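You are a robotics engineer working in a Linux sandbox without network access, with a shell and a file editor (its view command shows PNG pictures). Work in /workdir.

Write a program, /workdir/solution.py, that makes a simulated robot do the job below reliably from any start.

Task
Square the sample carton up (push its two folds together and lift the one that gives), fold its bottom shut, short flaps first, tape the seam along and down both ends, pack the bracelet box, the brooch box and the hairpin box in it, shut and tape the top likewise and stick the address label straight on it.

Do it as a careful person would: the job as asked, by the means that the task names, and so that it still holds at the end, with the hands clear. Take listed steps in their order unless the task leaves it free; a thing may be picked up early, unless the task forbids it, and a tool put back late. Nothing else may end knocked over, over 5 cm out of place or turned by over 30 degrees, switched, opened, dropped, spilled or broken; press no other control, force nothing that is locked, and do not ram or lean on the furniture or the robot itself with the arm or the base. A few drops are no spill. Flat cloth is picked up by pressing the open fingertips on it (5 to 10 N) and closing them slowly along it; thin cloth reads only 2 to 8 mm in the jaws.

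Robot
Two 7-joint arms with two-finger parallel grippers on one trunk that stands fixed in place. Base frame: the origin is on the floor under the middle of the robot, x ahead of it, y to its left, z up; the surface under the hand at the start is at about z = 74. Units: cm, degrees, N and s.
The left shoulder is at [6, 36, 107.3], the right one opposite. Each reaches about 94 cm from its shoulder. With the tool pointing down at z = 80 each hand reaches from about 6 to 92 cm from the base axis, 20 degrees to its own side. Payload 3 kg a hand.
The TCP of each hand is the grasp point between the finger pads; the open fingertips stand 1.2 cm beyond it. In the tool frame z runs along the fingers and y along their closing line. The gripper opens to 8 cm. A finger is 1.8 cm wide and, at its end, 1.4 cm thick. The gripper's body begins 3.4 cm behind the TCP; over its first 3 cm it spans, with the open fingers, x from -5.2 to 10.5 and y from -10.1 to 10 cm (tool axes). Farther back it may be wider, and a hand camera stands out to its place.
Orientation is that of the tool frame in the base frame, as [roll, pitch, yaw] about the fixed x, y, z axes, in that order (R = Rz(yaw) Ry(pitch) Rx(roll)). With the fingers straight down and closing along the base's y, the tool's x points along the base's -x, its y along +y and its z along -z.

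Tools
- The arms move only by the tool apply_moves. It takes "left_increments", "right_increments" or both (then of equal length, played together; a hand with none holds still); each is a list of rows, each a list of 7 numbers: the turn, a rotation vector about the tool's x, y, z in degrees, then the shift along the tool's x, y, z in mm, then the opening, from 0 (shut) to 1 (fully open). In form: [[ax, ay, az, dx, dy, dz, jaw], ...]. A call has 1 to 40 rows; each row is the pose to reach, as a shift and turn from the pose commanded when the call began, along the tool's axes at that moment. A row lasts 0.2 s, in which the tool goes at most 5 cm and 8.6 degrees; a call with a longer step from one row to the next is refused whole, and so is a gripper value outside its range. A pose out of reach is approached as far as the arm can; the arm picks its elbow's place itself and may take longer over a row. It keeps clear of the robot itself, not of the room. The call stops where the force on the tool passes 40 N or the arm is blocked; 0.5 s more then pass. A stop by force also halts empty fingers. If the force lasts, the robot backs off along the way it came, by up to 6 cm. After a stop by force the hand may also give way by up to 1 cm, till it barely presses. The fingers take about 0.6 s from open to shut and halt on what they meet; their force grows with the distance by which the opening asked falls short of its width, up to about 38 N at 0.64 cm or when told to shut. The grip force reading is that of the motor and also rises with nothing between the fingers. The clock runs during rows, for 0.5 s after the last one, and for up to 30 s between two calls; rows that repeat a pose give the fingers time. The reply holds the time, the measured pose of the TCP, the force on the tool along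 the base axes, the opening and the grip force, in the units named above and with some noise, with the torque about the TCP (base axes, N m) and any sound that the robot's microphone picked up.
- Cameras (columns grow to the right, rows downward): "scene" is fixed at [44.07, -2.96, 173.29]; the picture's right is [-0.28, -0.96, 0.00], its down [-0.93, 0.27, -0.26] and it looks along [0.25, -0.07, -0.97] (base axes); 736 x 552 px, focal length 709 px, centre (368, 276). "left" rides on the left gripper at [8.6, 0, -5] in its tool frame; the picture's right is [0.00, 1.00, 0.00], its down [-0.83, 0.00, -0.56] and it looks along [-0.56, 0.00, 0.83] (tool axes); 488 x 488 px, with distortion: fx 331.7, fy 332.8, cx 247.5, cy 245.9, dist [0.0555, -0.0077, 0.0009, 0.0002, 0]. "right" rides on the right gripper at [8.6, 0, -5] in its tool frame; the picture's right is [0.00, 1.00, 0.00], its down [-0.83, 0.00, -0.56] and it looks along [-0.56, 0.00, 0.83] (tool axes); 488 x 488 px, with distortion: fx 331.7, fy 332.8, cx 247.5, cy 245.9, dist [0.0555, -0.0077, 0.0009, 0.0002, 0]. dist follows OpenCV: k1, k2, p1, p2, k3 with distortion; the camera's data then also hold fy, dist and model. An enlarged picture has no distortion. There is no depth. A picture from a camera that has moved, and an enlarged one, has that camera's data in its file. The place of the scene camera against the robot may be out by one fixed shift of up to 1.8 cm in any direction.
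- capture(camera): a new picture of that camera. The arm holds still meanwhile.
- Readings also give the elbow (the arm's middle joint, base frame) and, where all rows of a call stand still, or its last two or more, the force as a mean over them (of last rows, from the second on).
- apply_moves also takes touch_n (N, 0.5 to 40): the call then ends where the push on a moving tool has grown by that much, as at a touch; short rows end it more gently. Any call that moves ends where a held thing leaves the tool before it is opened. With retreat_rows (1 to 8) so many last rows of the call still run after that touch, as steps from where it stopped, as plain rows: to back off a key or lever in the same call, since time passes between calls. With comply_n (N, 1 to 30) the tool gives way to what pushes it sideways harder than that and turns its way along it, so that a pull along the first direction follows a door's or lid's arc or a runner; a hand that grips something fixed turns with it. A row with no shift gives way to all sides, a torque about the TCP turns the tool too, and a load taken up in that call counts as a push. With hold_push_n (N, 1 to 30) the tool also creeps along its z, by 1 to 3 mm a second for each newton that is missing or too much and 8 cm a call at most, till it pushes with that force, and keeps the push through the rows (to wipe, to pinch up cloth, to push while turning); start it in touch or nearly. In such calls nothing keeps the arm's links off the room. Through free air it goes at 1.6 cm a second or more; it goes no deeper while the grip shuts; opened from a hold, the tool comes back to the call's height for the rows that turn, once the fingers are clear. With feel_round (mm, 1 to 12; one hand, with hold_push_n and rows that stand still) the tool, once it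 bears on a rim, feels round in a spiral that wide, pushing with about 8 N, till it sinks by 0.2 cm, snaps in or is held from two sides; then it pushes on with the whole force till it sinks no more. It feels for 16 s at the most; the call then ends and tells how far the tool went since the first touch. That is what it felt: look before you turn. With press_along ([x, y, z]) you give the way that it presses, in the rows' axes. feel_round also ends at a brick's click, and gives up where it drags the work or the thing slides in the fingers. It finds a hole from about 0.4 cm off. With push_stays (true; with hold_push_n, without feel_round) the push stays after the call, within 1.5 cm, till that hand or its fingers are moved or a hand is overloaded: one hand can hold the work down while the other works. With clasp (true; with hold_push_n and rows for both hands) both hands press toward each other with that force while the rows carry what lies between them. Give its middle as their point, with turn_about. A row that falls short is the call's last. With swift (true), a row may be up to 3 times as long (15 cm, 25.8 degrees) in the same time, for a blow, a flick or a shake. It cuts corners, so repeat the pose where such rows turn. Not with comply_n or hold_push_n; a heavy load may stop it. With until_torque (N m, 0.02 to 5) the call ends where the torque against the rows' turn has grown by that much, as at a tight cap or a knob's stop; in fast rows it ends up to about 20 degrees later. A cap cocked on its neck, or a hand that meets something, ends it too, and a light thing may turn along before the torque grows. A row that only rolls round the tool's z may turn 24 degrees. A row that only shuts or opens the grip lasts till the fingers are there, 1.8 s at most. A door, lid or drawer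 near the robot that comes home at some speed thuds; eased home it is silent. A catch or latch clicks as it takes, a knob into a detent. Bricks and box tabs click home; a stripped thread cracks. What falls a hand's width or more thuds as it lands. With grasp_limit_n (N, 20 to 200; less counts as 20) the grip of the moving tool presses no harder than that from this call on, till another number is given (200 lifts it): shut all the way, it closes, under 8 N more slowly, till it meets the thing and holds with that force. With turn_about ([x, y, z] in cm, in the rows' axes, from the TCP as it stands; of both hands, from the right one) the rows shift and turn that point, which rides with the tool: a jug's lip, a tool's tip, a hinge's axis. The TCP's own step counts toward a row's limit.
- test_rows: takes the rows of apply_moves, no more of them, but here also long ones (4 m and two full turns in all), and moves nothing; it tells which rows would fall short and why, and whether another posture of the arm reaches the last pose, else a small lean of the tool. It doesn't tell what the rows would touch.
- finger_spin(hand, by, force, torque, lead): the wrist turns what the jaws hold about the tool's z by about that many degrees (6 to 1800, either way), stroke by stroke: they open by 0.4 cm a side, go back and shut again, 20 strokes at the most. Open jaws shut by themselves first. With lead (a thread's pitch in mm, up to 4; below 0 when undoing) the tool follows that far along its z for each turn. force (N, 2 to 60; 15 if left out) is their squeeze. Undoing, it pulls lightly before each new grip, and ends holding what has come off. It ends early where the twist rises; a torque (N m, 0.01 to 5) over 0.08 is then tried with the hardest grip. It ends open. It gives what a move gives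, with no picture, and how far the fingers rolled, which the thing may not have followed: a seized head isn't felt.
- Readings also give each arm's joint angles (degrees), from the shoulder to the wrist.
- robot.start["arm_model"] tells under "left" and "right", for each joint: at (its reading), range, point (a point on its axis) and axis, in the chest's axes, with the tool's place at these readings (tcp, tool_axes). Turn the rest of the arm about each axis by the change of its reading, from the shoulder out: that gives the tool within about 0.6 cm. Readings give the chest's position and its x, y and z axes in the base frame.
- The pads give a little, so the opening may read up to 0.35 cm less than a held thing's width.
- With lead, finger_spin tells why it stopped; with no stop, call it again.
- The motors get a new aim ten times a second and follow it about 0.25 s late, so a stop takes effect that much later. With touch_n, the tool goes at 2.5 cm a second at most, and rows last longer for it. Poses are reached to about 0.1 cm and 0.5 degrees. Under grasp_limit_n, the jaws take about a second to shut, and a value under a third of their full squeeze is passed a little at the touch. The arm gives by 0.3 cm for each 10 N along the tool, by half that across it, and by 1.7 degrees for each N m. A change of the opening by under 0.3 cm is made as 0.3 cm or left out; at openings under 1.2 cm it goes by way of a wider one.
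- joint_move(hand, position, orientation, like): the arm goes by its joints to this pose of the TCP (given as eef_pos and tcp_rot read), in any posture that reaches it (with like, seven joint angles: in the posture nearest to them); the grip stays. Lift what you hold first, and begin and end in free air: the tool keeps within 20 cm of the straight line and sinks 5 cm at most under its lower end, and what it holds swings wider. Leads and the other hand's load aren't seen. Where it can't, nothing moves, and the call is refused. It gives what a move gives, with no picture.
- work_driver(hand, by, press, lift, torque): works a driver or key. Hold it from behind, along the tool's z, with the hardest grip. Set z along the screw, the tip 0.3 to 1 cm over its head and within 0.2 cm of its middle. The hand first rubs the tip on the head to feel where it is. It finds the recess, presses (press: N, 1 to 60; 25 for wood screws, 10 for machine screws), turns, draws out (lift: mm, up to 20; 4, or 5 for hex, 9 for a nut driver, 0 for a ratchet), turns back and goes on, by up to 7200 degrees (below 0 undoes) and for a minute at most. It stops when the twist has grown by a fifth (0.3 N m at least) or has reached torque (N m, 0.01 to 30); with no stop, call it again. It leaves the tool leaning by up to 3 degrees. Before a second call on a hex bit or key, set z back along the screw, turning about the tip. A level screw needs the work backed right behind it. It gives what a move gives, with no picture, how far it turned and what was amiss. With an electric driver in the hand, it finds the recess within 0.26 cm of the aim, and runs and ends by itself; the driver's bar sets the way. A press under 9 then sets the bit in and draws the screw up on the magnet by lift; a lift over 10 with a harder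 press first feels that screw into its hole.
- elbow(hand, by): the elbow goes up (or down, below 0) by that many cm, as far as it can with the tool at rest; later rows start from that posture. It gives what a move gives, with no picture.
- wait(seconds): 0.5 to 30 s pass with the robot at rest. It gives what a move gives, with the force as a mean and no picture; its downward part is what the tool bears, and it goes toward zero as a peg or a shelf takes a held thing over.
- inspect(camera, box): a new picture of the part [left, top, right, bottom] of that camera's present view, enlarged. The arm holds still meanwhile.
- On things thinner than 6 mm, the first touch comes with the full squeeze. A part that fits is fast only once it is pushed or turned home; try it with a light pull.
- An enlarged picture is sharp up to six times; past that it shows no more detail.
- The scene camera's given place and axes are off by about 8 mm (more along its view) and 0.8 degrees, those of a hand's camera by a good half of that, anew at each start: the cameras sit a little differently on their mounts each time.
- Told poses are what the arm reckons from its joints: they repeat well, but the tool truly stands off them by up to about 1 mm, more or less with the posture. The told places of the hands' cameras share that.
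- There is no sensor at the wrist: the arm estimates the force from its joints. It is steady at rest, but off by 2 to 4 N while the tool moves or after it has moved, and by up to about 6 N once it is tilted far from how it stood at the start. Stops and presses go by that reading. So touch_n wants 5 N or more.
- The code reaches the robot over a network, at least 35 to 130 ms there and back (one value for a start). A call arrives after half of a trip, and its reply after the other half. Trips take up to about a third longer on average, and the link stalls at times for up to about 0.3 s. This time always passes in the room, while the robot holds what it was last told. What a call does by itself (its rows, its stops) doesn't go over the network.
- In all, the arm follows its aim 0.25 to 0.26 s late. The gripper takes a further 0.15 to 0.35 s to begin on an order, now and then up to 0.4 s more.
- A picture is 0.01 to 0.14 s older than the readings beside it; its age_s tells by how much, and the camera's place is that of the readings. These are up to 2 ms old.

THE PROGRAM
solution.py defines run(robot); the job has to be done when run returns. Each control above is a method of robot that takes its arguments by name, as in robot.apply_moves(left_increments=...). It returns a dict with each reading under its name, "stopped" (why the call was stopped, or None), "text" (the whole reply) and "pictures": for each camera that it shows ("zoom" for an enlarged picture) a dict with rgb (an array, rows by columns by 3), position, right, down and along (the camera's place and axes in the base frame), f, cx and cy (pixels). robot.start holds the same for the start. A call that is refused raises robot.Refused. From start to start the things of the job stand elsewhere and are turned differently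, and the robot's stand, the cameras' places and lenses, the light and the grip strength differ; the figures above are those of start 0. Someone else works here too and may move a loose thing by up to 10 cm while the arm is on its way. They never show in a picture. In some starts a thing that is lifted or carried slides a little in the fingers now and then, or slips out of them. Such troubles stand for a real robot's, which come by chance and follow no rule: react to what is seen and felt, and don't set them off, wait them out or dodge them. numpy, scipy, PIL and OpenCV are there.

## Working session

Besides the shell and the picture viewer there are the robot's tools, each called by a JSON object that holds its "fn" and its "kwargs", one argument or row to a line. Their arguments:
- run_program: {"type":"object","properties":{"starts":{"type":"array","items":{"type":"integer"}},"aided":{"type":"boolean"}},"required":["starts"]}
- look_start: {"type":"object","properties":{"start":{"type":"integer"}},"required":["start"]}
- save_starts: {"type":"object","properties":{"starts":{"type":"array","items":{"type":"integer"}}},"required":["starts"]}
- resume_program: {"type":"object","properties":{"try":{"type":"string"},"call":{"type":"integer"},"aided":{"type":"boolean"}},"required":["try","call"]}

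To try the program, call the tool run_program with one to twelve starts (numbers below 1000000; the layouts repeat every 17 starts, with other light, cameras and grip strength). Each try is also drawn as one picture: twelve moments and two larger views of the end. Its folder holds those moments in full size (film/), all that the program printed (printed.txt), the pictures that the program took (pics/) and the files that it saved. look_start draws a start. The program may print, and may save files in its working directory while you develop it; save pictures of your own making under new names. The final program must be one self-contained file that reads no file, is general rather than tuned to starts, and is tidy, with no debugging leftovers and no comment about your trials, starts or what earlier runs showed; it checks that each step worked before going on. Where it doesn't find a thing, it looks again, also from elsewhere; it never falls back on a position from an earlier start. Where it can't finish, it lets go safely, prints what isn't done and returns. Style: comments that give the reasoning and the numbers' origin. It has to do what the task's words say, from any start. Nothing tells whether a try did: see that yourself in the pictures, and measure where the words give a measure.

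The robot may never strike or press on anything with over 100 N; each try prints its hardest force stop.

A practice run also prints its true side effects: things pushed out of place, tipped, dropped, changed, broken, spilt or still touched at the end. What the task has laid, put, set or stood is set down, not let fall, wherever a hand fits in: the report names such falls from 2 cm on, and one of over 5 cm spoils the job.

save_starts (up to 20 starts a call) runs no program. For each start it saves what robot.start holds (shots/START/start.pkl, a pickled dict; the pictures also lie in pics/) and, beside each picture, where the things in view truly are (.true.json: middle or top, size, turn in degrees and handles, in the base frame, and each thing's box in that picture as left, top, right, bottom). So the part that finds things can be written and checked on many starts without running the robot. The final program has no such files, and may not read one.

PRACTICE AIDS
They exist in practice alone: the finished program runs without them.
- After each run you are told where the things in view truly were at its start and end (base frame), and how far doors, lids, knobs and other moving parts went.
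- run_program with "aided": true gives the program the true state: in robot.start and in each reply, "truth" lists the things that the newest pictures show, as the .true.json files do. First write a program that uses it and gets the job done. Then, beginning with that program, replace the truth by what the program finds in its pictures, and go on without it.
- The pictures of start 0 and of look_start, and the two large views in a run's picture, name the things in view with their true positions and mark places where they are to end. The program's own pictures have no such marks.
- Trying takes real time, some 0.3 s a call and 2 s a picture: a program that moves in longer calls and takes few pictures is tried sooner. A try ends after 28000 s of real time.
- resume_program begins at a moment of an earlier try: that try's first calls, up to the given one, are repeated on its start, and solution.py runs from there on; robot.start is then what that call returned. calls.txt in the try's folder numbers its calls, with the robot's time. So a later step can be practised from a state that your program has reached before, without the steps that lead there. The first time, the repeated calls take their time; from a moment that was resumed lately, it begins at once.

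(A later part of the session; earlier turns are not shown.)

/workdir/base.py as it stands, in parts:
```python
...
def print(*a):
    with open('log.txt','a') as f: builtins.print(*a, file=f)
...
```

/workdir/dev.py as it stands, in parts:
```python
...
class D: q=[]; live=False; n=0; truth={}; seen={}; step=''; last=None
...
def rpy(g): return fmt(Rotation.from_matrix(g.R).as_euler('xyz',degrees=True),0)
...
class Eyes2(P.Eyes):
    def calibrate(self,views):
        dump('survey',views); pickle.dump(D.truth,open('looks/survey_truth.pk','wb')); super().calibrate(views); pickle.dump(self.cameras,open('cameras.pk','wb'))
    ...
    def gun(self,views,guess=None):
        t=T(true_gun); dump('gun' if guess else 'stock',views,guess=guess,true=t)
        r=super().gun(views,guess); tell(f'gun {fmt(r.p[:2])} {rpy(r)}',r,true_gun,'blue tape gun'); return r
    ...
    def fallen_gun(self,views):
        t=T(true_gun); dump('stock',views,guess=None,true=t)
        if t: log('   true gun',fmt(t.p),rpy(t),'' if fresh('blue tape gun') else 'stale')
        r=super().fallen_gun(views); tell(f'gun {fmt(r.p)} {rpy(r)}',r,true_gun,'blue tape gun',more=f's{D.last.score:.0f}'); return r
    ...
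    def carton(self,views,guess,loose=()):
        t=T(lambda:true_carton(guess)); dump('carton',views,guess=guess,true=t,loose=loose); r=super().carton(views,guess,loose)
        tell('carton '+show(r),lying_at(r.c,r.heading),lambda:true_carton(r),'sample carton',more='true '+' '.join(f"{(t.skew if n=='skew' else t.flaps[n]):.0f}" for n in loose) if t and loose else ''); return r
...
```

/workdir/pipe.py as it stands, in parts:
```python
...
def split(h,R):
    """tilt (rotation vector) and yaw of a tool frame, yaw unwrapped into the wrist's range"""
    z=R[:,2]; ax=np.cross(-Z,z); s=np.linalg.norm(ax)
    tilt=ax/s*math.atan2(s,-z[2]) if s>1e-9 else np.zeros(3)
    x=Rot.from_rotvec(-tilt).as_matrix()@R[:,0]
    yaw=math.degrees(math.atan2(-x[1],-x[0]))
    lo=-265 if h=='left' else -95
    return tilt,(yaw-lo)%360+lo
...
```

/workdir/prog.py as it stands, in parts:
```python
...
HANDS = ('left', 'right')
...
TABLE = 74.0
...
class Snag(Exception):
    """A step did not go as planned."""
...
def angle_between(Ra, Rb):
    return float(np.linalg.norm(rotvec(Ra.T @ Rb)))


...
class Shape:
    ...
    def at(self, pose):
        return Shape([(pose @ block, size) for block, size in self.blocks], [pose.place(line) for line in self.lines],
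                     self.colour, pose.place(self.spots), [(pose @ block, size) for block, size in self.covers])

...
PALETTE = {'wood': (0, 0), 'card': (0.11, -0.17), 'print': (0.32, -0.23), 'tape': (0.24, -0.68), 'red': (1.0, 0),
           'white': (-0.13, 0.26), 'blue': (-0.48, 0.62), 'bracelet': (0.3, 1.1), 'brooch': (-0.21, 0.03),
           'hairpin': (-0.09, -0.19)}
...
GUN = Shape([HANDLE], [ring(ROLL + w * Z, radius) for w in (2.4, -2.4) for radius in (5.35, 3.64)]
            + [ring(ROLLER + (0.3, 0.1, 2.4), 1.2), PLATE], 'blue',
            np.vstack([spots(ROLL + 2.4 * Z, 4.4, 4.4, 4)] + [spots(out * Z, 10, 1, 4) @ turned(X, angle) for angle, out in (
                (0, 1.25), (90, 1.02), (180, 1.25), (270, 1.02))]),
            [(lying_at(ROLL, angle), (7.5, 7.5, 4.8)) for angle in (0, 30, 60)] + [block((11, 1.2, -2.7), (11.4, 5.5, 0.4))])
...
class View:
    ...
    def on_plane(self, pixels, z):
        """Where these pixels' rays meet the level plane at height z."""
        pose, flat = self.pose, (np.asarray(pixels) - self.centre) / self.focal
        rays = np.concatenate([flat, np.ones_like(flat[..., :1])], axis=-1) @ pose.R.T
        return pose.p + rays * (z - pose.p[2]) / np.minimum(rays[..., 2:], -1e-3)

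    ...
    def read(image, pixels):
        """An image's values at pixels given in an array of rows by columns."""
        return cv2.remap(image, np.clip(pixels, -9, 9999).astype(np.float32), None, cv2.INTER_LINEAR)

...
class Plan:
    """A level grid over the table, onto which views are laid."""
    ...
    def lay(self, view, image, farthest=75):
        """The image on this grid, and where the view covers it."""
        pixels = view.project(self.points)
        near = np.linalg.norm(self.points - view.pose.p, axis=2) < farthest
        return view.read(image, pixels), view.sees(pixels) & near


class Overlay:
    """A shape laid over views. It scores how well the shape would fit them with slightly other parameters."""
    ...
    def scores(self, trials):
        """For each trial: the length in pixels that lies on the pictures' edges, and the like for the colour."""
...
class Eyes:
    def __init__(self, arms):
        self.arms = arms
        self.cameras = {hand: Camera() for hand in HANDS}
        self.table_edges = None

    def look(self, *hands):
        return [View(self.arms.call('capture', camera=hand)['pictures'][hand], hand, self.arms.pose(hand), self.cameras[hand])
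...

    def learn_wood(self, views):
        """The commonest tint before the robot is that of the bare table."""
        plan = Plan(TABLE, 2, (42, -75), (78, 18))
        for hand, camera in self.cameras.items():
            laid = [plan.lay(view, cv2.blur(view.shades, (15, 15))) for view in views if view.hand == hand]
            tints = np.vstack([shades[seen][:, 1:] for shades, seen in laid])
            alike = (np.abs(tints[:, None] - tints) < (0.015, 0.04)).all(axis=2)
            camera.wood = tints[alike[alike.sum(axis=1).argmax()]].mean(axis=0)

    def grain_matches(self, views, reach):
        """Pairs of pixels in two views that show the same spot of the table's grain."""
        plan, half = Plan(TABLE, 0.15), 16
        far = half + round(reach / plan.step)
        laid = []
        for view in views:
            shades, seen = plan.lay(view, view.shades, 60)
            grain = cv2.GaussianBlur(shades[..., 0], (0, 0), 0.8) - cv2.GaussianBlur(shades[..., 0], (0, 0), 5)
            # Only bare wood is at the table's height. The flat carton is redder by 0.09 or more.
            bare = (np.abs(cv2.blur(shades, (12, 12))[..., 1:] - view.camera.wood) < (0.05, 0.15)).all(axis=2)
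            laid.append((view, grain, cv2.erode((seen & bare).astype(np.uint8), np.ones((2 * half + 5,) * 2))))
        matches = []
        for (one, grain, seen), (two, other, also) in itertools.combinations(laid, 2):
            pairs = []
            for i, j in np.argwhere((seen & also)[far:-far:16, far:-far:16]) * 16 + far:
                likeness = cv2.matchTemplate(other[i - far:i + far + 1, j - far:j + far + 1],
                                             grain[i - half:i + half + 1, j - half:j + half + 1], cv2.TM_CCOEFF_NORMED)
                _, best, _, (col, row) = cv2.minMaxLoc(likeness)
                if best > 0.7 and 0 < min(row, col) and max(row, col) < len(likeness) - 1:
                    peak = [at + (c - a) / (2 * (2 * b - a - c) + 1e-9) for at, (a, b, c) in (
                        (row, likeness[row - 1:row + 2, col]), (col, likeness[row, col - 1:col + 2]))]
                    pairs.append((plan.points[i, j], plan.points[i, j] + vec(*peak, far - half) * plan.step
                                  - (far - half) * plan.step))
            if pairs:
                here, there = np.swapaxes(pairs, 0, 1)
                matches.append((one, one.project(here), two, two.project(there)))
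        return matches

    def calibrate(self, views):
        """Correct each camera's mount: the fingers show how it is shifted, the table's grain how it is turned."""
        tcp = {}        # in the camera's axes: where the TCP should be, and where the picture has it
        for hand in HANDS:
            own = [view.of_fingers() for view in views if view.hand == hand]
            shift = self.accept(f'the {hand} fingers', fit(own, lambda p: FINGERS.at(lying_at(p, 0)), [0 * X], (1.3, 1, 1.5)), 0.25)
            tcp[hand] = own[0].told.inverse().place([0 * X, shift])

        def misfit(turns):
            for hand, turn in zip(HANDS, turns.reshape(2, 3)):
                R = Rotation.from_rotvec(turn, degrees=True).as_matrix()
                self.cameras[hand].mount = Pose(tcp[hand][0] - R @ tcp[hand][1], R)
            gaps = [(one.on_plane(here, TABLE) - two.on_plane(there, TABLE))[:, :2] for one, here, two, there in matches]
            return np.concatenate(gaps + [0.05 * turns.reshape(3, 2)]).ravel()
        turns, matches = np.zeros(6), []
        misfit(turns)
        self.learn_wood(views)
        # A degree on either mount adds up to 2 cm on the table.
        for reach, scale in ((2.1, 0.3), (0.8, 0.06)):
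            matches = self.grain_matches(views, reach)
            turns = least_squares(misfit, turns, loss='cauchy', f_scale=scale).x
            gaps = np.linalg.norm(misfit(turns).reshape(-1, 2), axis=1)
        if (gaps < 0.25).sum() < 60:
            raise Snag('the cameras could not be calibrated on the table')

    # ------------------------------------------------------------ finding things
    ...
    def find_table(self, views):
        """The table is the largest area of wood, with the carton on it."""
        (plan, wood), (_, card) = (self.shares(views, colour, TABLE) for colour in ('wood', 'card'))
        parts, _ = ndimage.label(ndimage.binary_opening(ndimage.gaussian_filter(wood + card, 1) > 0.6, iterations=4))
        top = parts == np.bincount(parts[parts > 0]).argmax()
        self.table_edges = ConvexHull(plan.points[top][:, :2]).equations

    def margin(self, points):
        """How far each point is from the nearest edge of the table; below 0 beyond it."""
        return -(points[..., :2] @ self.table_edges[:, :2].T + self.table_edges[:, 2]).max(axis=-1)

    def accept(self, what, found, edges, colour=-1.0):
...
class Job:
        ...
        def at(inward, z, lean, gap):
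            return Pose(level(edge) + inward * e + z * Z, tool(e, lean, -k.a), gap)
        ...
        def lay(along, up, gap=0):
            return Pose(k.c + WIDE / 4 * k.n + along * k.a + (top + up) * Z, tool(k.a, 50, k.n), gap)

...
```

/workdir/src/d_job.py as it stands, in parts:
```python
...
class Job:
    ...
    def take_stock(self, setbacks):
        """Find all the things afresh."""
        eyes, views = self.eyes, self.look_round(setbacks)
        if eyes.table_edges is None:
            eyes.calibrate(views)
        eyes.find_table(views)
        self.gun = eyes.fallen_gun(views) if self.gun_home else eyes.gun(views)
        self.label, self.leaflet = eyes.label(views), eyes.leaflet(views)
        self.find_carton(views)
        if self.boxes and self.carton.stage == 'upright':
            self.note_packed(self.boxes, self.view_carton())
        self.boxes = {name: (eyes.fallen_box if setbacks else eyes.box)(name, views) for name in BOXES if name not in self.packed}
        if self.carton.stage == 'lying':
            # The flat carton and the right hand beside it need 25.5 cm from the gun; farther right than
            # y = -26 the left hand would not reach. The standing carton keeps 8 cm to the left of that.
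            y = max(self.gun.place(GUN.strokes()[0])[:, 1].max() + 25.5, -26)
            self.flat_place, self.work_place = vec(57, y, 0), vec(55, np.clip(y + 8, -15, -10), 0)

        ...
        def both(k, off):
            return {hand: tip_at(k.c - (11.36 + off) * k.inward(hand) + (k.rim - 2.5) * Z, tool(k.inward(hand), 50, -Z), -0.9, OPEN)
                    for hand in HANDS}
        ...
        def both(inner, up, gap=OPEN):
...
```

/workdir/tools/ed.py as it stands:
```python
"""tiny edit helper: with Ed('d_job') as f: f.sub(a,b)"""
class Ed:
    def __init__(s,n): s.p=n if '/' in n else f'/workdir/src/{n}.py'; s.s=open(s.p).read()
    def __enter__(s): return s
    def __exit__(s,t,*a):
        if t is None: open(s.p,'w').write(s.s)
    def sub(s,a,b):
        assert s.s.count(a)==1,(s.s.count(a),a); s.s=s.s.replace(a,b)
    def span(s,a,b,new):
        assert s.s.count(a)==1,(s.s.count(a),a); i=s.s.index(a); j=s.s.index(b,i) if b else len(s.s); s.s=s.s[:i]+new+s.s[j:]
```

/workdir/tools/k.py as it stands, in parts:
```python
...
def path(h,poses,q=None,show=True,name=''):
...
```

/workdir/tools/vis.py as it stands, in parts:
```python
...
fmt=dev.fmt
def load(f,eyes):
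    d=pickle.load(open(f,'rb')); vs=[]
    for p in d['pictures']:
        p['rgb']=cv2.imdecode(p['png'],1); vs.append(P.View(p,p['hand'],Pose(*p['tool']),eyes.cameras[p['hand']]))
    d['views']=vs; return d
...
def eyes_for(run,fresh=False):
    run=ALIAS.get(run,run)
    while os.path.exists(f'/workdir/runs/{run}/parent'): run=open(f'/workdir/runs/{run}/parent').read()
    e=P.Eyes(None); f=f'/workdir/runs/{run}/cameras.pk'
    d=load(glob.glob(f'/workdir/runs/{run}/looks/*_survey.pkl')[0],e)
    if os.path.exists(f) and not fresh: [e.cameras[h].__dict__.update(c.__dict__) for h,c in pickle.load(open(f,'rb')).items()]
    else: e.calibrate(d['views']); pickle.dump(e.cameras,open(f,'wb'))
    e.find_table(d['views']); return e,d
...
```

```bash
cd /workdir && cp -r src view/src_100 && ls runs/*/looks/*_survey.pkl | wc -l; cat tools/t_survey.py; nproc; df -h /workdir | tail -1
```

```text
37
import sys; sys.path.insert(0,'/workdir/tools')
from vis import *
def err(p,t,period=360): return f"{fmt(t.R.T@(p.p-t.p)*1,1)[:-5]}] {wrap(p.heading-t.heading,period):.1f}"
for run in sys.argv[1:] or ['067_start4']+[f'074_start{i}' for i in (0,3,7,8,9,13)]:
    e,d=eyes_for(run); vs=d['views']
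    dev.D.truth=T=pickle.load(open(f'runs/{run}/looks/survey_truth.pk','rb')) if os.path.exists(f'runs/{run}/looks/survey_truth.pk') else d['truth']
    dev.D.seen={k:0 for k in T}; dev.D.n=0
    t0=time.time(); o=run+' table'+fmt([e.margin(vec(x,y,0)) for x,y in ((35,-20),(45,15),(60,15),(75,15))])
    def rep(n,f,t,period=360):
        global o
        try: p=f()
        except Snag as s: o+=f'\n   {n} {s}'; return
        if isinstance(p,Carton): p=lying_at(p.c,p.heading)
        try: t=t(); t=lying_at(t.c,t.heading) if isinstance(t,Carton) else t; x=err(p,t,period)
        except KeyError: x='?'+fmt(p.p)
        o+=f'\n   {n} {x} e{dev.D.last.edges:.2f} c{dev.D.last.colour:.2f}'
    rep('carton',lambda:e.lying_carton(vs,2),lambda:dev.true_carton(Carton(0*X,0)))
    rep('gun',lambda:e.gun(vs),dev.true_gun); rep('label',lambda:e.label(vs),dev.true_label)
    for n in BOXES: rep(n[:5],lambda:e.box(n,vs),lambda:dev.true_box(n),180)
    print(o.replace('\n  ',' |'),round(time.time()-t0,1))
2
/dev/vda        252G  6.2G   75G   8% /
```

```bash
cd /workdir && cat > tools/t_wood.py <<'E'
import sys; sys.path.insert(0,'/workdir/tools')
from vis import *
for f in sorted(glob.glob('runs/*/looks/*_survey.pkl')):
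    run=f.split('/')[1]; e=P.Eyes(None); d=load(f,e); vs=d['views']
    plan = Plan(TABLE, 2, (42, -75), (78, 18)); o=run
    for hand in HANDS:
        laid=[plan.lay(v, cv2.blur(v.shades,(15,15))) for v in vs if v.hand==hand]
        tints=np.vstack([s[seen][:,1:] for s,seen in laid])
        alike=(np.abs(tints[:,None]-tints)<(0.015,0.04)).all(axis=2); n=alike.sum(1); o+=f' | {hand[0]} {len(tints)}'
        for _ in range(2):
            i=n.argmax(); t=tints[alike[i]].mean(0); o+=f' {fmt(t,2)}{n[i]}'
            n=n*~(np.abs(tints-t)<(0.05,0.08)).all(1)
    print(o)
E
python3 tools/t_wood.py
```

```text
066_start4 | l 1026 [0.15 -0.29]405 [0.25 -0.44]215 | r 1637 [0.14 -0.28]690 [0.24 -0.46]265
067_start4 | l 1026 [0.15 -0.29]404 [0.25 -0.43]211 | r 1638 [0.14 -0.29]690 [0.24 -0.46]274
074_start0 | l 1024 [0.15 -0.22]390 [0.25 -0.34]169 | r 1639 [0.14 -0.21]656 [0.24 -0.36]312
074_start13 | l 1023 [0.20 -0.24]592 [0.22 -0.30]68 | r 1637 [0.11 -0.20]797 [0.21 -0.33]236
074_start3 | l 1023 [0.17 -0.31]612 [0.18 -0.36]60 | r 1638 [0.16 -0.30]802 [0.25 -0.42]298
074_start7 | l 1024 [0.21 -0.29]542 [0.23 -0.36]168 | r 1637 [0.15 -0.28]748 [0.25 -0.44]182
074_start8 | l 1028 [0.18 -0.27]566 [0.21 -0.33]64 | r 1638 [0.19 -0.25]628 [0.30 -0.40]466
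074_start9 | l 1025 [0.22 -0.35]472 [0.31 -0.50]121 | r 1638 [0.18 -0.34]823 [0.28 -0.52]298
075_start17 | l 1027 [0.16 -0.26]403 [0.25 -0.37]208 | r 1488 [0.14 -0.22]552 [0.23 -0.34]424
075_start24 | l 1025 [0.24 -0.32]622 [0.27 -0.38]107 | r 1481 [0.21 -0.29]666 [0.31 -0.43]189
076_start35 | l 1025 [0.18 -0.30]433 [0.20 -0.37]101 | r 1437 [0.19 -0.32]348 [0.21 -0.40]197
076_start36 | l 1024 [0.10 -0.22]462 [0.21 -0.40]75 | r 1432 [0.19 -0.28]546 [0.30 -0.45]281
076_start39 | l 1029 [0.11 -0.20]463 [0.20 -0.30]245 | r 1436 [0.11 -0.23]602 [0.21 -0.34]340
076_start40 | l 1027 [0.15 -0.23]626 [0.25 -0.36]32 | r 1441 [0.13 -0.23]604 [0.23 -0.35]385
076_start44 | l 1027 [0.17 -0.26]509 [0.26 -0.39]89 | r 1440 [0.12 -0.24]412 [0.22 -0.37]316
076_start46 | l 1027 [0.24 -0.30]497 [0.33 -0.43]117 | r 1438 [0.21 -0.29]557 [0.31 -0.47]268
093_start103 | l 1026 [0.09 -0.22]573 [0.17 -0.33]71 | r 1430 [0.12 -0.25]549 [0.20 -0.35]321
093_start104 | l 1025 [0.12 -0.26]479 [0.22 -0.40]98 | r 1441 [0.14 -0.26]553 [0.24 -0.42]360
093_start107 | l 1021 [0.17 -0.31]438 [0.25 -0.43]183 | r 1437 [0.18 -0.33]526 [0.28 -0.49]208
093_start108 | l 1032 [0.14 -0.22]662 [0.16 -0.29]42 | r 1435 [0.16 -0.24]604 [0.26 -0.36]405
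093_start110 | l 1025 [0.19 -0.34]487 [0.28 -0.52]93 | r 1439 [0.16 -0.32]518 [0.28 -0.58]253
093_start113 | l 1025 [0.08 -0.19]619 [0.16 -0.27]89 | r 1438 [0.11 -0.21]878 [0.20 -0.31]236
093_start116 | l 1030 [0.12 -0.26]388 [0.21 -0.39]179 | r 1437 [0.17 -0.29]435 [0.27 -0.44]181
093_start117 | l 1027 [0.20 -0.27]381 [0.29 -0.39]307 | r 1442 [0.19 -0.29]807 [0.29 -0.43]173
093_start118 | l 1024 [0.17 -0.26]620 [0.19 -0.32]36 | r 1434 [0.19 -0.27]479 [0.28 -0.39]461
098_start0 | l 1026 [0.15 -0.22]390 [0.24 -0.33]207 | r 1435 [0.14 -0.21]554 [0.24 -0.35]295
098_start3 | l 1024 [0.16 -0.30]581 [0.19 -0.36]44 | r 1437 [0.16 -0.30]602 [0.25 -0.41]307
098_start4 | l 1025 [0.15 -0.29]389 [0.24 -0.43]244 | r 1438 [0.14 -0.28]644 [0.24 -0.45]245
099_start4 | l 1029 [0.15 -0.29]387 [0.24 -0.42]252 | r 1434 [0.14 -0.28]644 [0.24 -0.45]245
100_start102 | l 1024 [0.16 -0.22]425 [0.25 -0.31]225 | r 1436 [0.14 -0.21]594 [0.24 -0.34]364
100_start105 | l 1026 [0.19 -0.29]595 [0.22 -0.36]83 | r 1440 [0.17 -0.27]661 [0.27 -0.41]285
100_start106 | l 1030 [0.15 -0.23]433 [0.23 -0.32]285 | r 1437 [0.15 -0.24]694 [0.25 -0.35]331
100_start109 | l 1029 [0.14 -0.28]660 [0.17 -0.34]91 | r 1439 [0.16 -0.28]646 [0.25 -0.39]261
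100_start111 | l 1024 [0.14 -0.21]443 [0.23 -0.33]171 | r 1436 [0.20 -0.28]513 [0.30 -0.39]262
100_start112 | l 1023 [0.17 -0.23]421 [0.26 -0.34]123 | r 1436 [0.25 -0.36]441 [0.16 -0.24]413
100_start114 | l 1023 [0.17 -0.26]514 [0.26 -0.39]140 | r 1437 [0.17 -0.26]596 [0.27 -0.41]343
100_start115 | l 1026 [0.13 -0.27]576 [0.15 -0.33]98 | r 1436 [0.18 -0.30]675 [0.28 -0.44]312
```

```bash
cd /workdir && cat > /tmp/e.py <<'E'
from ed import Ed
with Ed('c_eyes') as f:
    f.span('    def learn_wood(self, views):','    def grain_matches','''    def learn_wood(self, views):
        """Before the robot there is mostly bare table and the flat carton. Wood is the tint that explains most of both."""
        plan = Plan(TABLE, 2, (42, -75), (78, 18))
        for hand, camera in self.cameras.items():
            laid = [plan.lay(view, cv2.blur(view.shades, (15, 15))) for view in views if view.hand == hand]
            tints = np.vstack([shades[seen][:, 1:] for shades, seen in laid])
            wood, card = ((np.abs(tints - tints[:, None] - PALETTE[colour]) < slack).all(axis=2)
                          for colour, slack in (('wood', (0.015, 0.04)), ('card', (0.04, 0.09))))
            camera.wood = tints[wood[(wood.sum(axis=1) + 0.6 * card.sum(axis=1)).argmax()]].mean(axis=0)

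''')
    f.sub('''            gaps = np.linalg.norm(misfit(turns).reshape(-1, 2), axis=1)
        if (gaps < 0.25).sum() < 60:
            raise Snag('the cameras could not be calibrated on the table')
''','''        misfit(turns)
        for hand in HANDS:
            agreeing = sum((np.linalg.norm(one.on_plane(here, TABLE) - two.on_plane(there, TABLE), axis=1) < 0.25).sum()
                           for one, here, two, there in matches if hand in (one.hand, two.hand))
            print(hand, agreeing, end=' ')
            if agreeing < 30:
                raise Snag(f'the {hand} camera could not be calibrated on the table')
''')
    f.sub('''        self.table_edges = None

''','''        self.table = None       # the convex hull of what has been seen of it

''')
    f.sub('''        top = parts == np.bincount(parts[parts > 0]).argmax()
        self.table_edges = ConvexHull(plan.points[top][:, :2]).equations
''','''        top = plan.points[parts == np.bincount(parts[parts > 0]).argmax()][:, :2]
        self.table = ConvexHull(np.vstack([top, self.table.points[self.table.vertices]]) if self.table else top)
''')
    f.sub('''        return -(points[..., :2] @ self.table_edges[:, :2].T + self.table_edges[:, 2]).max(axis=-1)
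''','''        edges = self.table.equations
        return -(points[..., :2] @ edges[:, :2].T + edges[:, 2]).max(axis=-1)
''')
with Ed('d_job') as f:
    f.sub("if eyes.table_edges is None:","if not eyes.table:")
E
PYTHONPATH=tools python3 /tmp/e.py; cat > tools/t_cal.py <<'E'
import sys; sys.path.insert(0,'/workdir/tools')
from vis import *
for f in sorted(glob.glob('runs/*/looks/*_survey.pkl'))[int(sys.argv[1])::2]:
    run=f.split('/')[1]; e=P.Eyes(None); d=load(f,e); vs=d['views']; print(run,end=' ')
    try: e.calibrate(vs)
    except Snag as s: print(s); continue
    old=pickle.load(open(f'runs/{run}/cameras.pk','rb')) if os.path.exists(f'runs/{run}/cameras.pk') else e.cameras
    e.find_table(vs)
    print(*[f"{fmt(e.cameras[h].wood,2)} dw{fmt(e.cameras[h].wood-old[h].wood,2)} d{angle_between(e.cameras[h].mount.R,old[h].mount.R):.2f}" for h in HANDS], fmt(e.table.min_bound,0),fmt(e.table.max_bound,0))
E
python3 -c "import dev"; (OMP_NUM_THREADS=1 python3 tools/t_cal.py 0 > /tmp/c0 & OMP_NUM_THREADS=1 python3 tools/t_cal.py 1 > /tmp/c1; wait); sort /tmp/c0 /tmp/c1
```

```text
066_start4 left 274 right 257 [0.15 -0.29] dw[0.00 0.00] d0.00 [0.14 -0.28] dw[0.00 0.00] d0.00 [30 -76] [96 42]
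067_start4 left 273 right 254 [0.15 -0.29] dw[0.00 -0.00] d0.00 [0.14 -0.28] dw[-0.00 0.00] d0.00 [29 -76] [96 42]
074_start0 left 271 right 220 [0.15 -0.22] dw[0.00 -0.00] d0.01 [0.14 -0.21] dw[0.00 -0.00] d0.01 [30 -76] [96 38]
074_start13 left 360 right 354 [0.20 -0.24] dw[-0.00 0.00] d0.01 [0.11 -0.19] dw[-0.00 0.00] d0.01 [34 -77] [94 28]
074_start3 left 323 right 375 [0.17 -0.31] dw[0.00 -0.00] d0.01 [0.16 -0.29] dw[0.00 -0.00] d0.01 [34 -76] [95 24]
074_start7 left 376 right 281 [0.21 -0.29] dw[-0.00 0.00] d0.00 [0.15 -0.27] dw[0.00 -0.00] d0.01 [38 -76] [98 28]
074_start8 left 231 right 206 [0.18 -0.27] dw[0.00 -0.00] d0.00 [0.20 -0.26] dw[0.00 -0.00] d0.01 [20 -76] [97 24]
074_start9 left 403 right 372 [0.22 -0.35] dw[0.00 -0.00] d0.01 [0.18 -0.34] dw[-0.00 0.00] d0.00 [34 -76] [95 38]
075_start17 left 163 right 105 [0.16 -0.25] dw[-0.00 0.00] d0.01 [0.14 -0.22] dw[0.00 0.00] d0.00 [30 -66] [96 36]
075_start24 left 304 right 169 [0.24 -0.32] dw[0.00 -0.00] d0.00 [0.21 -0.29] dw[-0.00 0.00] d0.00 [40 -67] [98 30]
076_start35 left 225 right 98 [0.18 -0.31] dw[0.00 0.00] d0.00 [0.19 -0.34] dw[0.01 -0.02] d0.00 [20 -76] [92 28]
076_start36 left 219 right 252 [0.10 -0.22] dw[0.00 0.00] d0.00 [0.19 -0.28] dw[0.00 0.00] d0.00 [30 -72] [98 28]
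076_start39 left 177 right 179 [0.11 -0.20] dw[-0.00 0.00] d0.00 [0.11 -0.23] dw[-0.00 0.00] d0.00 [30 -76] [98 36]
076_start40 left 228 right 153 [0.15 -0.23] dw[0.00 0.00] d0.00 [0.13 -0.23] dw[-0.00 0.00] d0.00 [30 -74] [96 24]
076_start44 left 287 right 74 [0.17 -0.26] dw[0.00 0.00] d0.00 [0.12 -0.24] dw[-0.00 0.00] d0.00 [30 -74] [96 33]
076_start46 left 213 right 161 [0.24 -0.30] dw[-0.00 0.00] d0.00 [0.21 -0.29] dw[0.00 -0.00] d0.00 [34 -74] [96 33]
093_start103 left 247 right 129 [0.09 -0.22] dw[0.00 0.00] d0.00 [0.12 -0.25] dw[-0.00 0.00] d0.00 [20 -74] [92 28]
093_start104 left 224 right 234 [0.12 -0.26] dw[0.00 0.00] d0.00 [0.14 -0.26] dw[-0.00 0.00] d0.00 [29 -72] [96 28]
093_start107 left 171 right 147 [0.16 -0.31] dw[0.00 -0.00] d0.00 [0.18 -0.33] dw[0.00 0.00] d0.00 [29 -74] [97 36]
093_start108 left 235 right 147 [0.13 -0.22] dw[0.00 0.00] d0.00 [0.16 -0.24] dw[-0.00 0.00] d0.00 [29 -75] [94 24]
093_start110 left 164 right 131 [0.19 -0.34] dw[0.00 0.00] d0.00 [0.16 -0.33] dw[0.00 -0.00] d0.00 [20 -74] [104 24]
093_start113 left 221 right 192 [0.08 -0.19] dw[-0.00 0.00] d0.00 [0.11 -0.21] dw[0.00 0.00] d0.00 [40 -74] [105 28]
093_start116 left 196 right 128 [0.12 -0.26] dw[-0.00 0.00] d0.00 [0.17 -0.29] dw[-0.00 0.00] d0.00 [20 -75] [102 38]
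093_start117 left 172 right 239 [0.20 -0.28] dw[0.00 0.00] d0.00 [0.19 -0.30] dw[0.00 0.00] d0.00 [29 -74] [92 36]
093_start118 left 215 right 68 [0.17 -0.26] dw[0.00 0.00] d0.00 [0.19 -0.27] dw[-0.00 0.00] d0.00 [30 -75] [106 24]
098_start0 left 153 right 153 [0.15 -0.22] dw[0.00 0.00] d0.00 [0.14 -0.21] dw[-0.00 0.00] d0.01 [29 -74] [98 36]
098_start3 left 203 right 135 [0.16 -0.30] dw[0.00 0.00] d0.00 [0.16 -0.29] dw[-0.00 0.00] d0.00 [34 -75] [104 24]
098_start4 left 181 right 182 [0.15 -0.29] dw[0.00 0.00] d0.00 [0.14 -0.28] dw[0.00 -0.00] d0.00 [29 -74] [96 37]
099_start4 left 182 right 183 [0.15 -0.29] dw[0.00 0.00] d0.00 [0.14 -0.28] dw[0.00 0.00] d0.00 [29 -74] [96 37]
100_start102 left 156 right 171 [0.16 -0.22] dw[-0.00 0.00] d0.00 [0.14 -0.21] dw[-0.00 0.00] d0.00 [30 -75] [96 36]
100_start105 left 223 right 182 [0.19 -0.29] dw[0.00 0.00] d0.00 [0.18 -0.27] dw[0.00 0.00] d0.00 [34 -74] [104 24]
100_start106 left 195 right 182 [0.15 -0.23] dw[-0.00 0.00] d0.00 [0.15 -0.24] dw[0.00 0.00] d0.00 [29 -74] [96 38]
100_start109 left 291 right 96 [0.14 -0.28] dw[0.00 0.00] d0.00 [0.16 -0.28] dw[-0.00 0.00] d0.00 [39 -74] [98 28]
100_start111 left 185 right 137 [0.14 -0.21] dw[0.00 0.00] d0.00 [0.20 -0.27] dw[-0.00 0.00] d0.00 [34 -72] [96 37]
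100_start112 left 153 right 82 [0.17 -0.23] dw[0.00 0.00] d0.00 [0.16 -0.24] dw[-0.09 0.12] d0.80 [30 -76] [96 33]
100_start114 left 213 right 143 [0.17 -0.26] dw[0.00 0.00] d0.00 [0.17 -0.27] dw[0.00 0.00] d0.00 [34 -74] [96 33]
100_start115 left 256 right 238 [0.13 -0.27] dw[0.00 -0.00] d0.00 [0.18 -0.30] dw[-0.00 0.00] d0.00 [34 -75] [94 28]
```

```bash
cd /workdir && cat > /tmp/e.py <<'E'
from ed import Ed
with Ed('c_eyes') as f:
    f.sub("            print(hand, agreeing, end=' ')\n","")
    f.sub("if agreeing < 30:","if agreeing < 40:")
E
PYTHONPATH=tools python3 /tmp/e.py; cat tools/t_fallen.py; wc -l view/stocks.txt; head -3 view/stocks.txt; ls runs/100*/looks/*stock* | wc -l
```

```text
import sys; sys.path.insert(0,'/workdir/tools')
from vis import *
fs=open('view/stocks.txt').read().split(); cache={}
for i in [int(a) for a in sys.argv[1:]] or range(len(fs)):
    f=fs[i]; run=f.split('/')[1]
    if run not in cache: cache[run]=eyes_for(run)[0]
    e=cache[run]; d=load(f,e); vs=d['views']; t=d['true']; t0=time.time()
    if len(sys.argv)>1:
        for g in e.rough_guns(vs): print('   rough',fmt(g.p),fmt(t.inverse().place(g.p),0),f'a{math.degrees(math.acos(g.R[:,0]@t.R[:,0])):.0f}')
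    try:
        q=e.fallen_gun(vs); o=fmt(t.inverse().place(q.p))+f' {angle_between(q.R,t.R):.0f}'
    except Snag: o='UNSEEN'
    print(i,len(vs),fmt(t.p,0),dev.rpy(t),o,f'e{dev.D.last.edges:.2f} s{dev.D.last.score:.0f} {time.time()-t0:.0f}s',flush=True)
37 view/stocks.txt
runs/077_start39/looks/0249_stock.pkl
runs/082_start39/looks/0287_stock.pkl
runs/082_start39/looks/0348_stock.pkl
39
```

```bash
cd /workdir && python3 -c "import dev"; ls runs/100*/looks/*stock* | awk -F/ '{print $2}' | uniq -c; cat > tools/t_either.py <<'E'
import sys; sys.path.insert(0,'/workdir/tools')
from vis import *
fs=open('view/stocks.txt').read().split()+[f for f in sorted(glob.glob('runs/100*/looks/*stock*')) if not f.split('/')[-1].startswith('00')][::2]; cache={}
def support(vs,g):
    o=Overlay(vs,lambda v:GUN.at(g),np.zeros(1),0.08); return o.scores(np.zeros((1,1)))[0,0]/o.length
for i in range(len(fs))[int(sys.argv[1])::2]:
    f=fs[i]; run=f.split('/')[1]
    if run not in cache: cache[run]=eyes_for(run,fresh=True)[0]
    e=cache[run]; d=load(f,e); vs=d['views']; t=d['true']; e.find_table(vs); o=''
    if t is None: continue
    for s in (lambda:e.gun(vs),lambda:e.fallen_gun(vs)):
        try: q=s(); o+=f' | {np.linalg.norm(q.p-t.p):.1f} {angle_between(q.R,t.R):.0f} s{support(vs,q):.2f}'
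        except Snag: o+=f' | UNSEEN e{dev.D.last.edges:.2f}'
    print(i,run,fmt(t.p,0),dev.rpy(t),o,flush=True)
E
(OMP_NUM_THREADS=1 python3 tools/t_either.py 0 > /tmp/c0 2>&1 & OMP_NUM_THREADS=1 python3 tools/t_either.py 1 > /tmp/c1 2>&1; wait); sort -n /tmp/c0 /tmp/c1
```

```text
      1 100_start102
      2 100_start105
      3 100_start106
      1 100_start109
      1 100_start111
     13 100_start112
      2 100_start114
     16 100_start115
0 077_start39 [63 -25 92] [90 -14 117]  | UNSEEN e0.07 | UNSEEN e0.25
1 082_start39 [48 -45 77] [0 0 -56]  | 0.0 0 s0.55 | 0.0 0 s0.55
2 082_start39 [76 -44 77] [90 0 124]  | UNSEEN e0.18 | 0.1 180 s0.55
3 084_start39 [76 -44 77] [-90 -21 124]  | UNSEEN e0.16 | 0.1 0 s0.55
4 086_start39 [71 -24 77] [0 0 -161]  | 0.0 0 s0.51 | 0.0 0 s0.51
5 087_start39 [73 -31 76] [177 -3 -79]  | UNSEEN e0.21 | 0.2 0 s0.49
6 087_start39 [67 -42 77] [180 0 -77]  | UNSEEN e0.25 | 0.1 1 s0.56
7 088_start39 [71 -37 76] [176 -3 -84]  | UNSEEN e0.20 | 0.3 2 s0.46
8 092_start39 [56 -67 77] [0 0 20]  | 0.0 0 s0.60 | 0.0 0 s0.60
9 092_start39 [64 -61 76] [177 -3 142]  | UNSEEN e0.19 | 0.2 1 s0.60
10 092_start39 [53 -52 77] [0 0 -8]  | 0.1 0 s0.57 | 0.0 0 s0.57
11 092_start39 [70 -10 77] [0 0 -140]  | 0.0 1 s0.43 | 0.1 1 s0.42
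12 092_start39 [70 -38 77] [0 0 -138]  | 0.0 0 s0.59 | 0.0 0 s0.59
13 092_start39 [34 15 76] [90 -7 -55]  | UNSEEN e0.18 | 0.1 1 s0.51
14 092_start39 [34 20 76] [90 -7 -48]  | UNSEEN e0.13 | 0.2 1 s0.45
15 093_start108 [64 -76 77] [0 0 6]  | 0.0 0 s0.68 | 0.0 0 s0.68
16 093_start108 [69 -72 77] [0 0 -6]  | 0.0 0 s0.65 | 0.1 0 s0.63
17 093_start108 [67 -25 77] [0 0 -149]  | 0.1 0 s0.52 | 0.1 0 s0.52
18 093_start108 [62 -37 77] [0 0 -136]  | 0.1 0 s0.62 | 0.1 0 s0.62
19 093_start108 [60 -50 77] [0 0 -136]  | 0.1 0 s0.62 | 0.1 0 s0.62
20 093_start108 [82 -31 78] [-90 -16 -170]  | UNSEEN e0.13 | 0.2 0 s0.56
21 093_start108 [77 -39 77] [-90 -21 -176]  | UNSEEN e0.11 | 0.2 0 s0.57
22 093_start108 [68 -58 76] [177 -3 145]  | UNSEEN e0.25 | 0.1 2 s0.62
23 093_start108 [52 -51 91] [-90 48 -119]  | UNSEEN e0.10 | 0.1 1 s0.53
24 093_start110 [75 -28 77] [-90 -21 -107]  | UNSEEN e0.11 | 0.2 1 s0.46
25 093_start110 [79 -25 77] [-90 -21 -120]  | UNSEEN e0.16 | 0.3 1 s0.48
26 093_start110 [80 -32 77] [-90 -21 -119]  | UNSEEN e0.12 | 0.2 1 s0.46
27 093_start110 [83 -20 77] [-90 -21 -110]  | UNSEEN e0.23 | UNSEEN e0.18
28 093_start110 [86 -15 77] [-90 -21 -114]  | UNSEEN e0.17 | 0.9 3 s0.45
29 093_start110 [84 -10 77] [0 0 -146]  | 0.1 0 s0.50 | 0.2 1 s0.49
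30 093_start110 [77 -21 77] [0 0 -143]  | 0.1 0 s0.55 | 0.1 0 s0.55
31 093_start110 [74 -34 77] [0 0 -140]  | 0.0 0 s0.59 | 0.1 0 s0.58
32 093_start110 [67 -46 77] [0 0 -140]  | 0.0 0 s0.60 | 0.0 0 s0.60
33 093_start110 [54 -50 77] [0 0 -20]  | 0.1 0 s0.62 | 0.1 0 s0.62
34 093_start113 [52 -66 77] [0 0 0]  | 0.2 0 s0.60 | 0.2 0 s0.60
35 093_start117 [83 -59 77] [-90 -21 112]  | UNSEEN e0.18 | 0.3 1 s0.58
36 093_start117 [67 -58 76] [177 -3 85]  | UNSEEN e0.25 | 0.1 1 s0.63
37 093_start117 [52 -52 91] [-90 48 -120]  | UNSEEN e0.09 | 0.1 1 s0.51
38 100_start105 [62 -74 77] [0 0 11]  | 0.1 0 s0.68 | 0.1 0 s0.67
39 100_start106 [60 -55 77] [0 0 14]  | 0.2 0 s0.64 | 0.2 0 s0.64
40 100_start112 [53 -63 77] [0 0 15]  | 0.2 0 s0.59 | 0.1 1 s0.59
41 100_start112 [53 -63 77] [0 0 15]  | 0.1 0 s0.56 | 0.1 0 s0.56
42 100_start112 [53 -63 77] [0 0 15]  | 0.2 0 s0.57 | 0.1 0 s0.57
43 100_start112 [53 -63 77] [0 0 15]  | 0.2 0 s0.59 | 0.1 1 s0.59
44 100_start112 [53 -63 77] [0 0 15]  | 0.2 0 s0.56 | 0.1 0 s0.56
45 100_start112 [53 -63 77] [0 0 15]  | 0.2 0 s0.57 | 0.1 0 s0.57
46 100_start115 [77 -65 77] [0 0 -8]  | 0.2 0 s0.64 | 0.2 0 s0.62
47 100_start115 [77 -65 77] [0 0 -8]  | 0.2 0 s0.63 | 0.2 0 s0.63
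48 100_start115 [77 -65 77] [0 0 -8]  | 0.2 0 s0.62 | 0.2 0 s0.62
49 100_start115 [77 -65 77] [0 0 -8]  | 0.2 0 s0.62 | 0.2 0 s0.61
50 100_start115 [77 -65 77] [0 0 -8]  | 0.2 0 s0.63 | 0.2 0 s0.63
51 100_start115 [77 -65 77] [0 0 -8]  | 0.2 0 s0.62 | 0.2 0 s0.61
52 100_start115 [77 -65 77] [0 0 -8]  | 0.2 0 s0.63 | 0.2 0 s0.62
53 100_start115 [77 -65 77] [0 0 -8]  | 0.2 0 s0.63 | 0.2 0 s0.62
```

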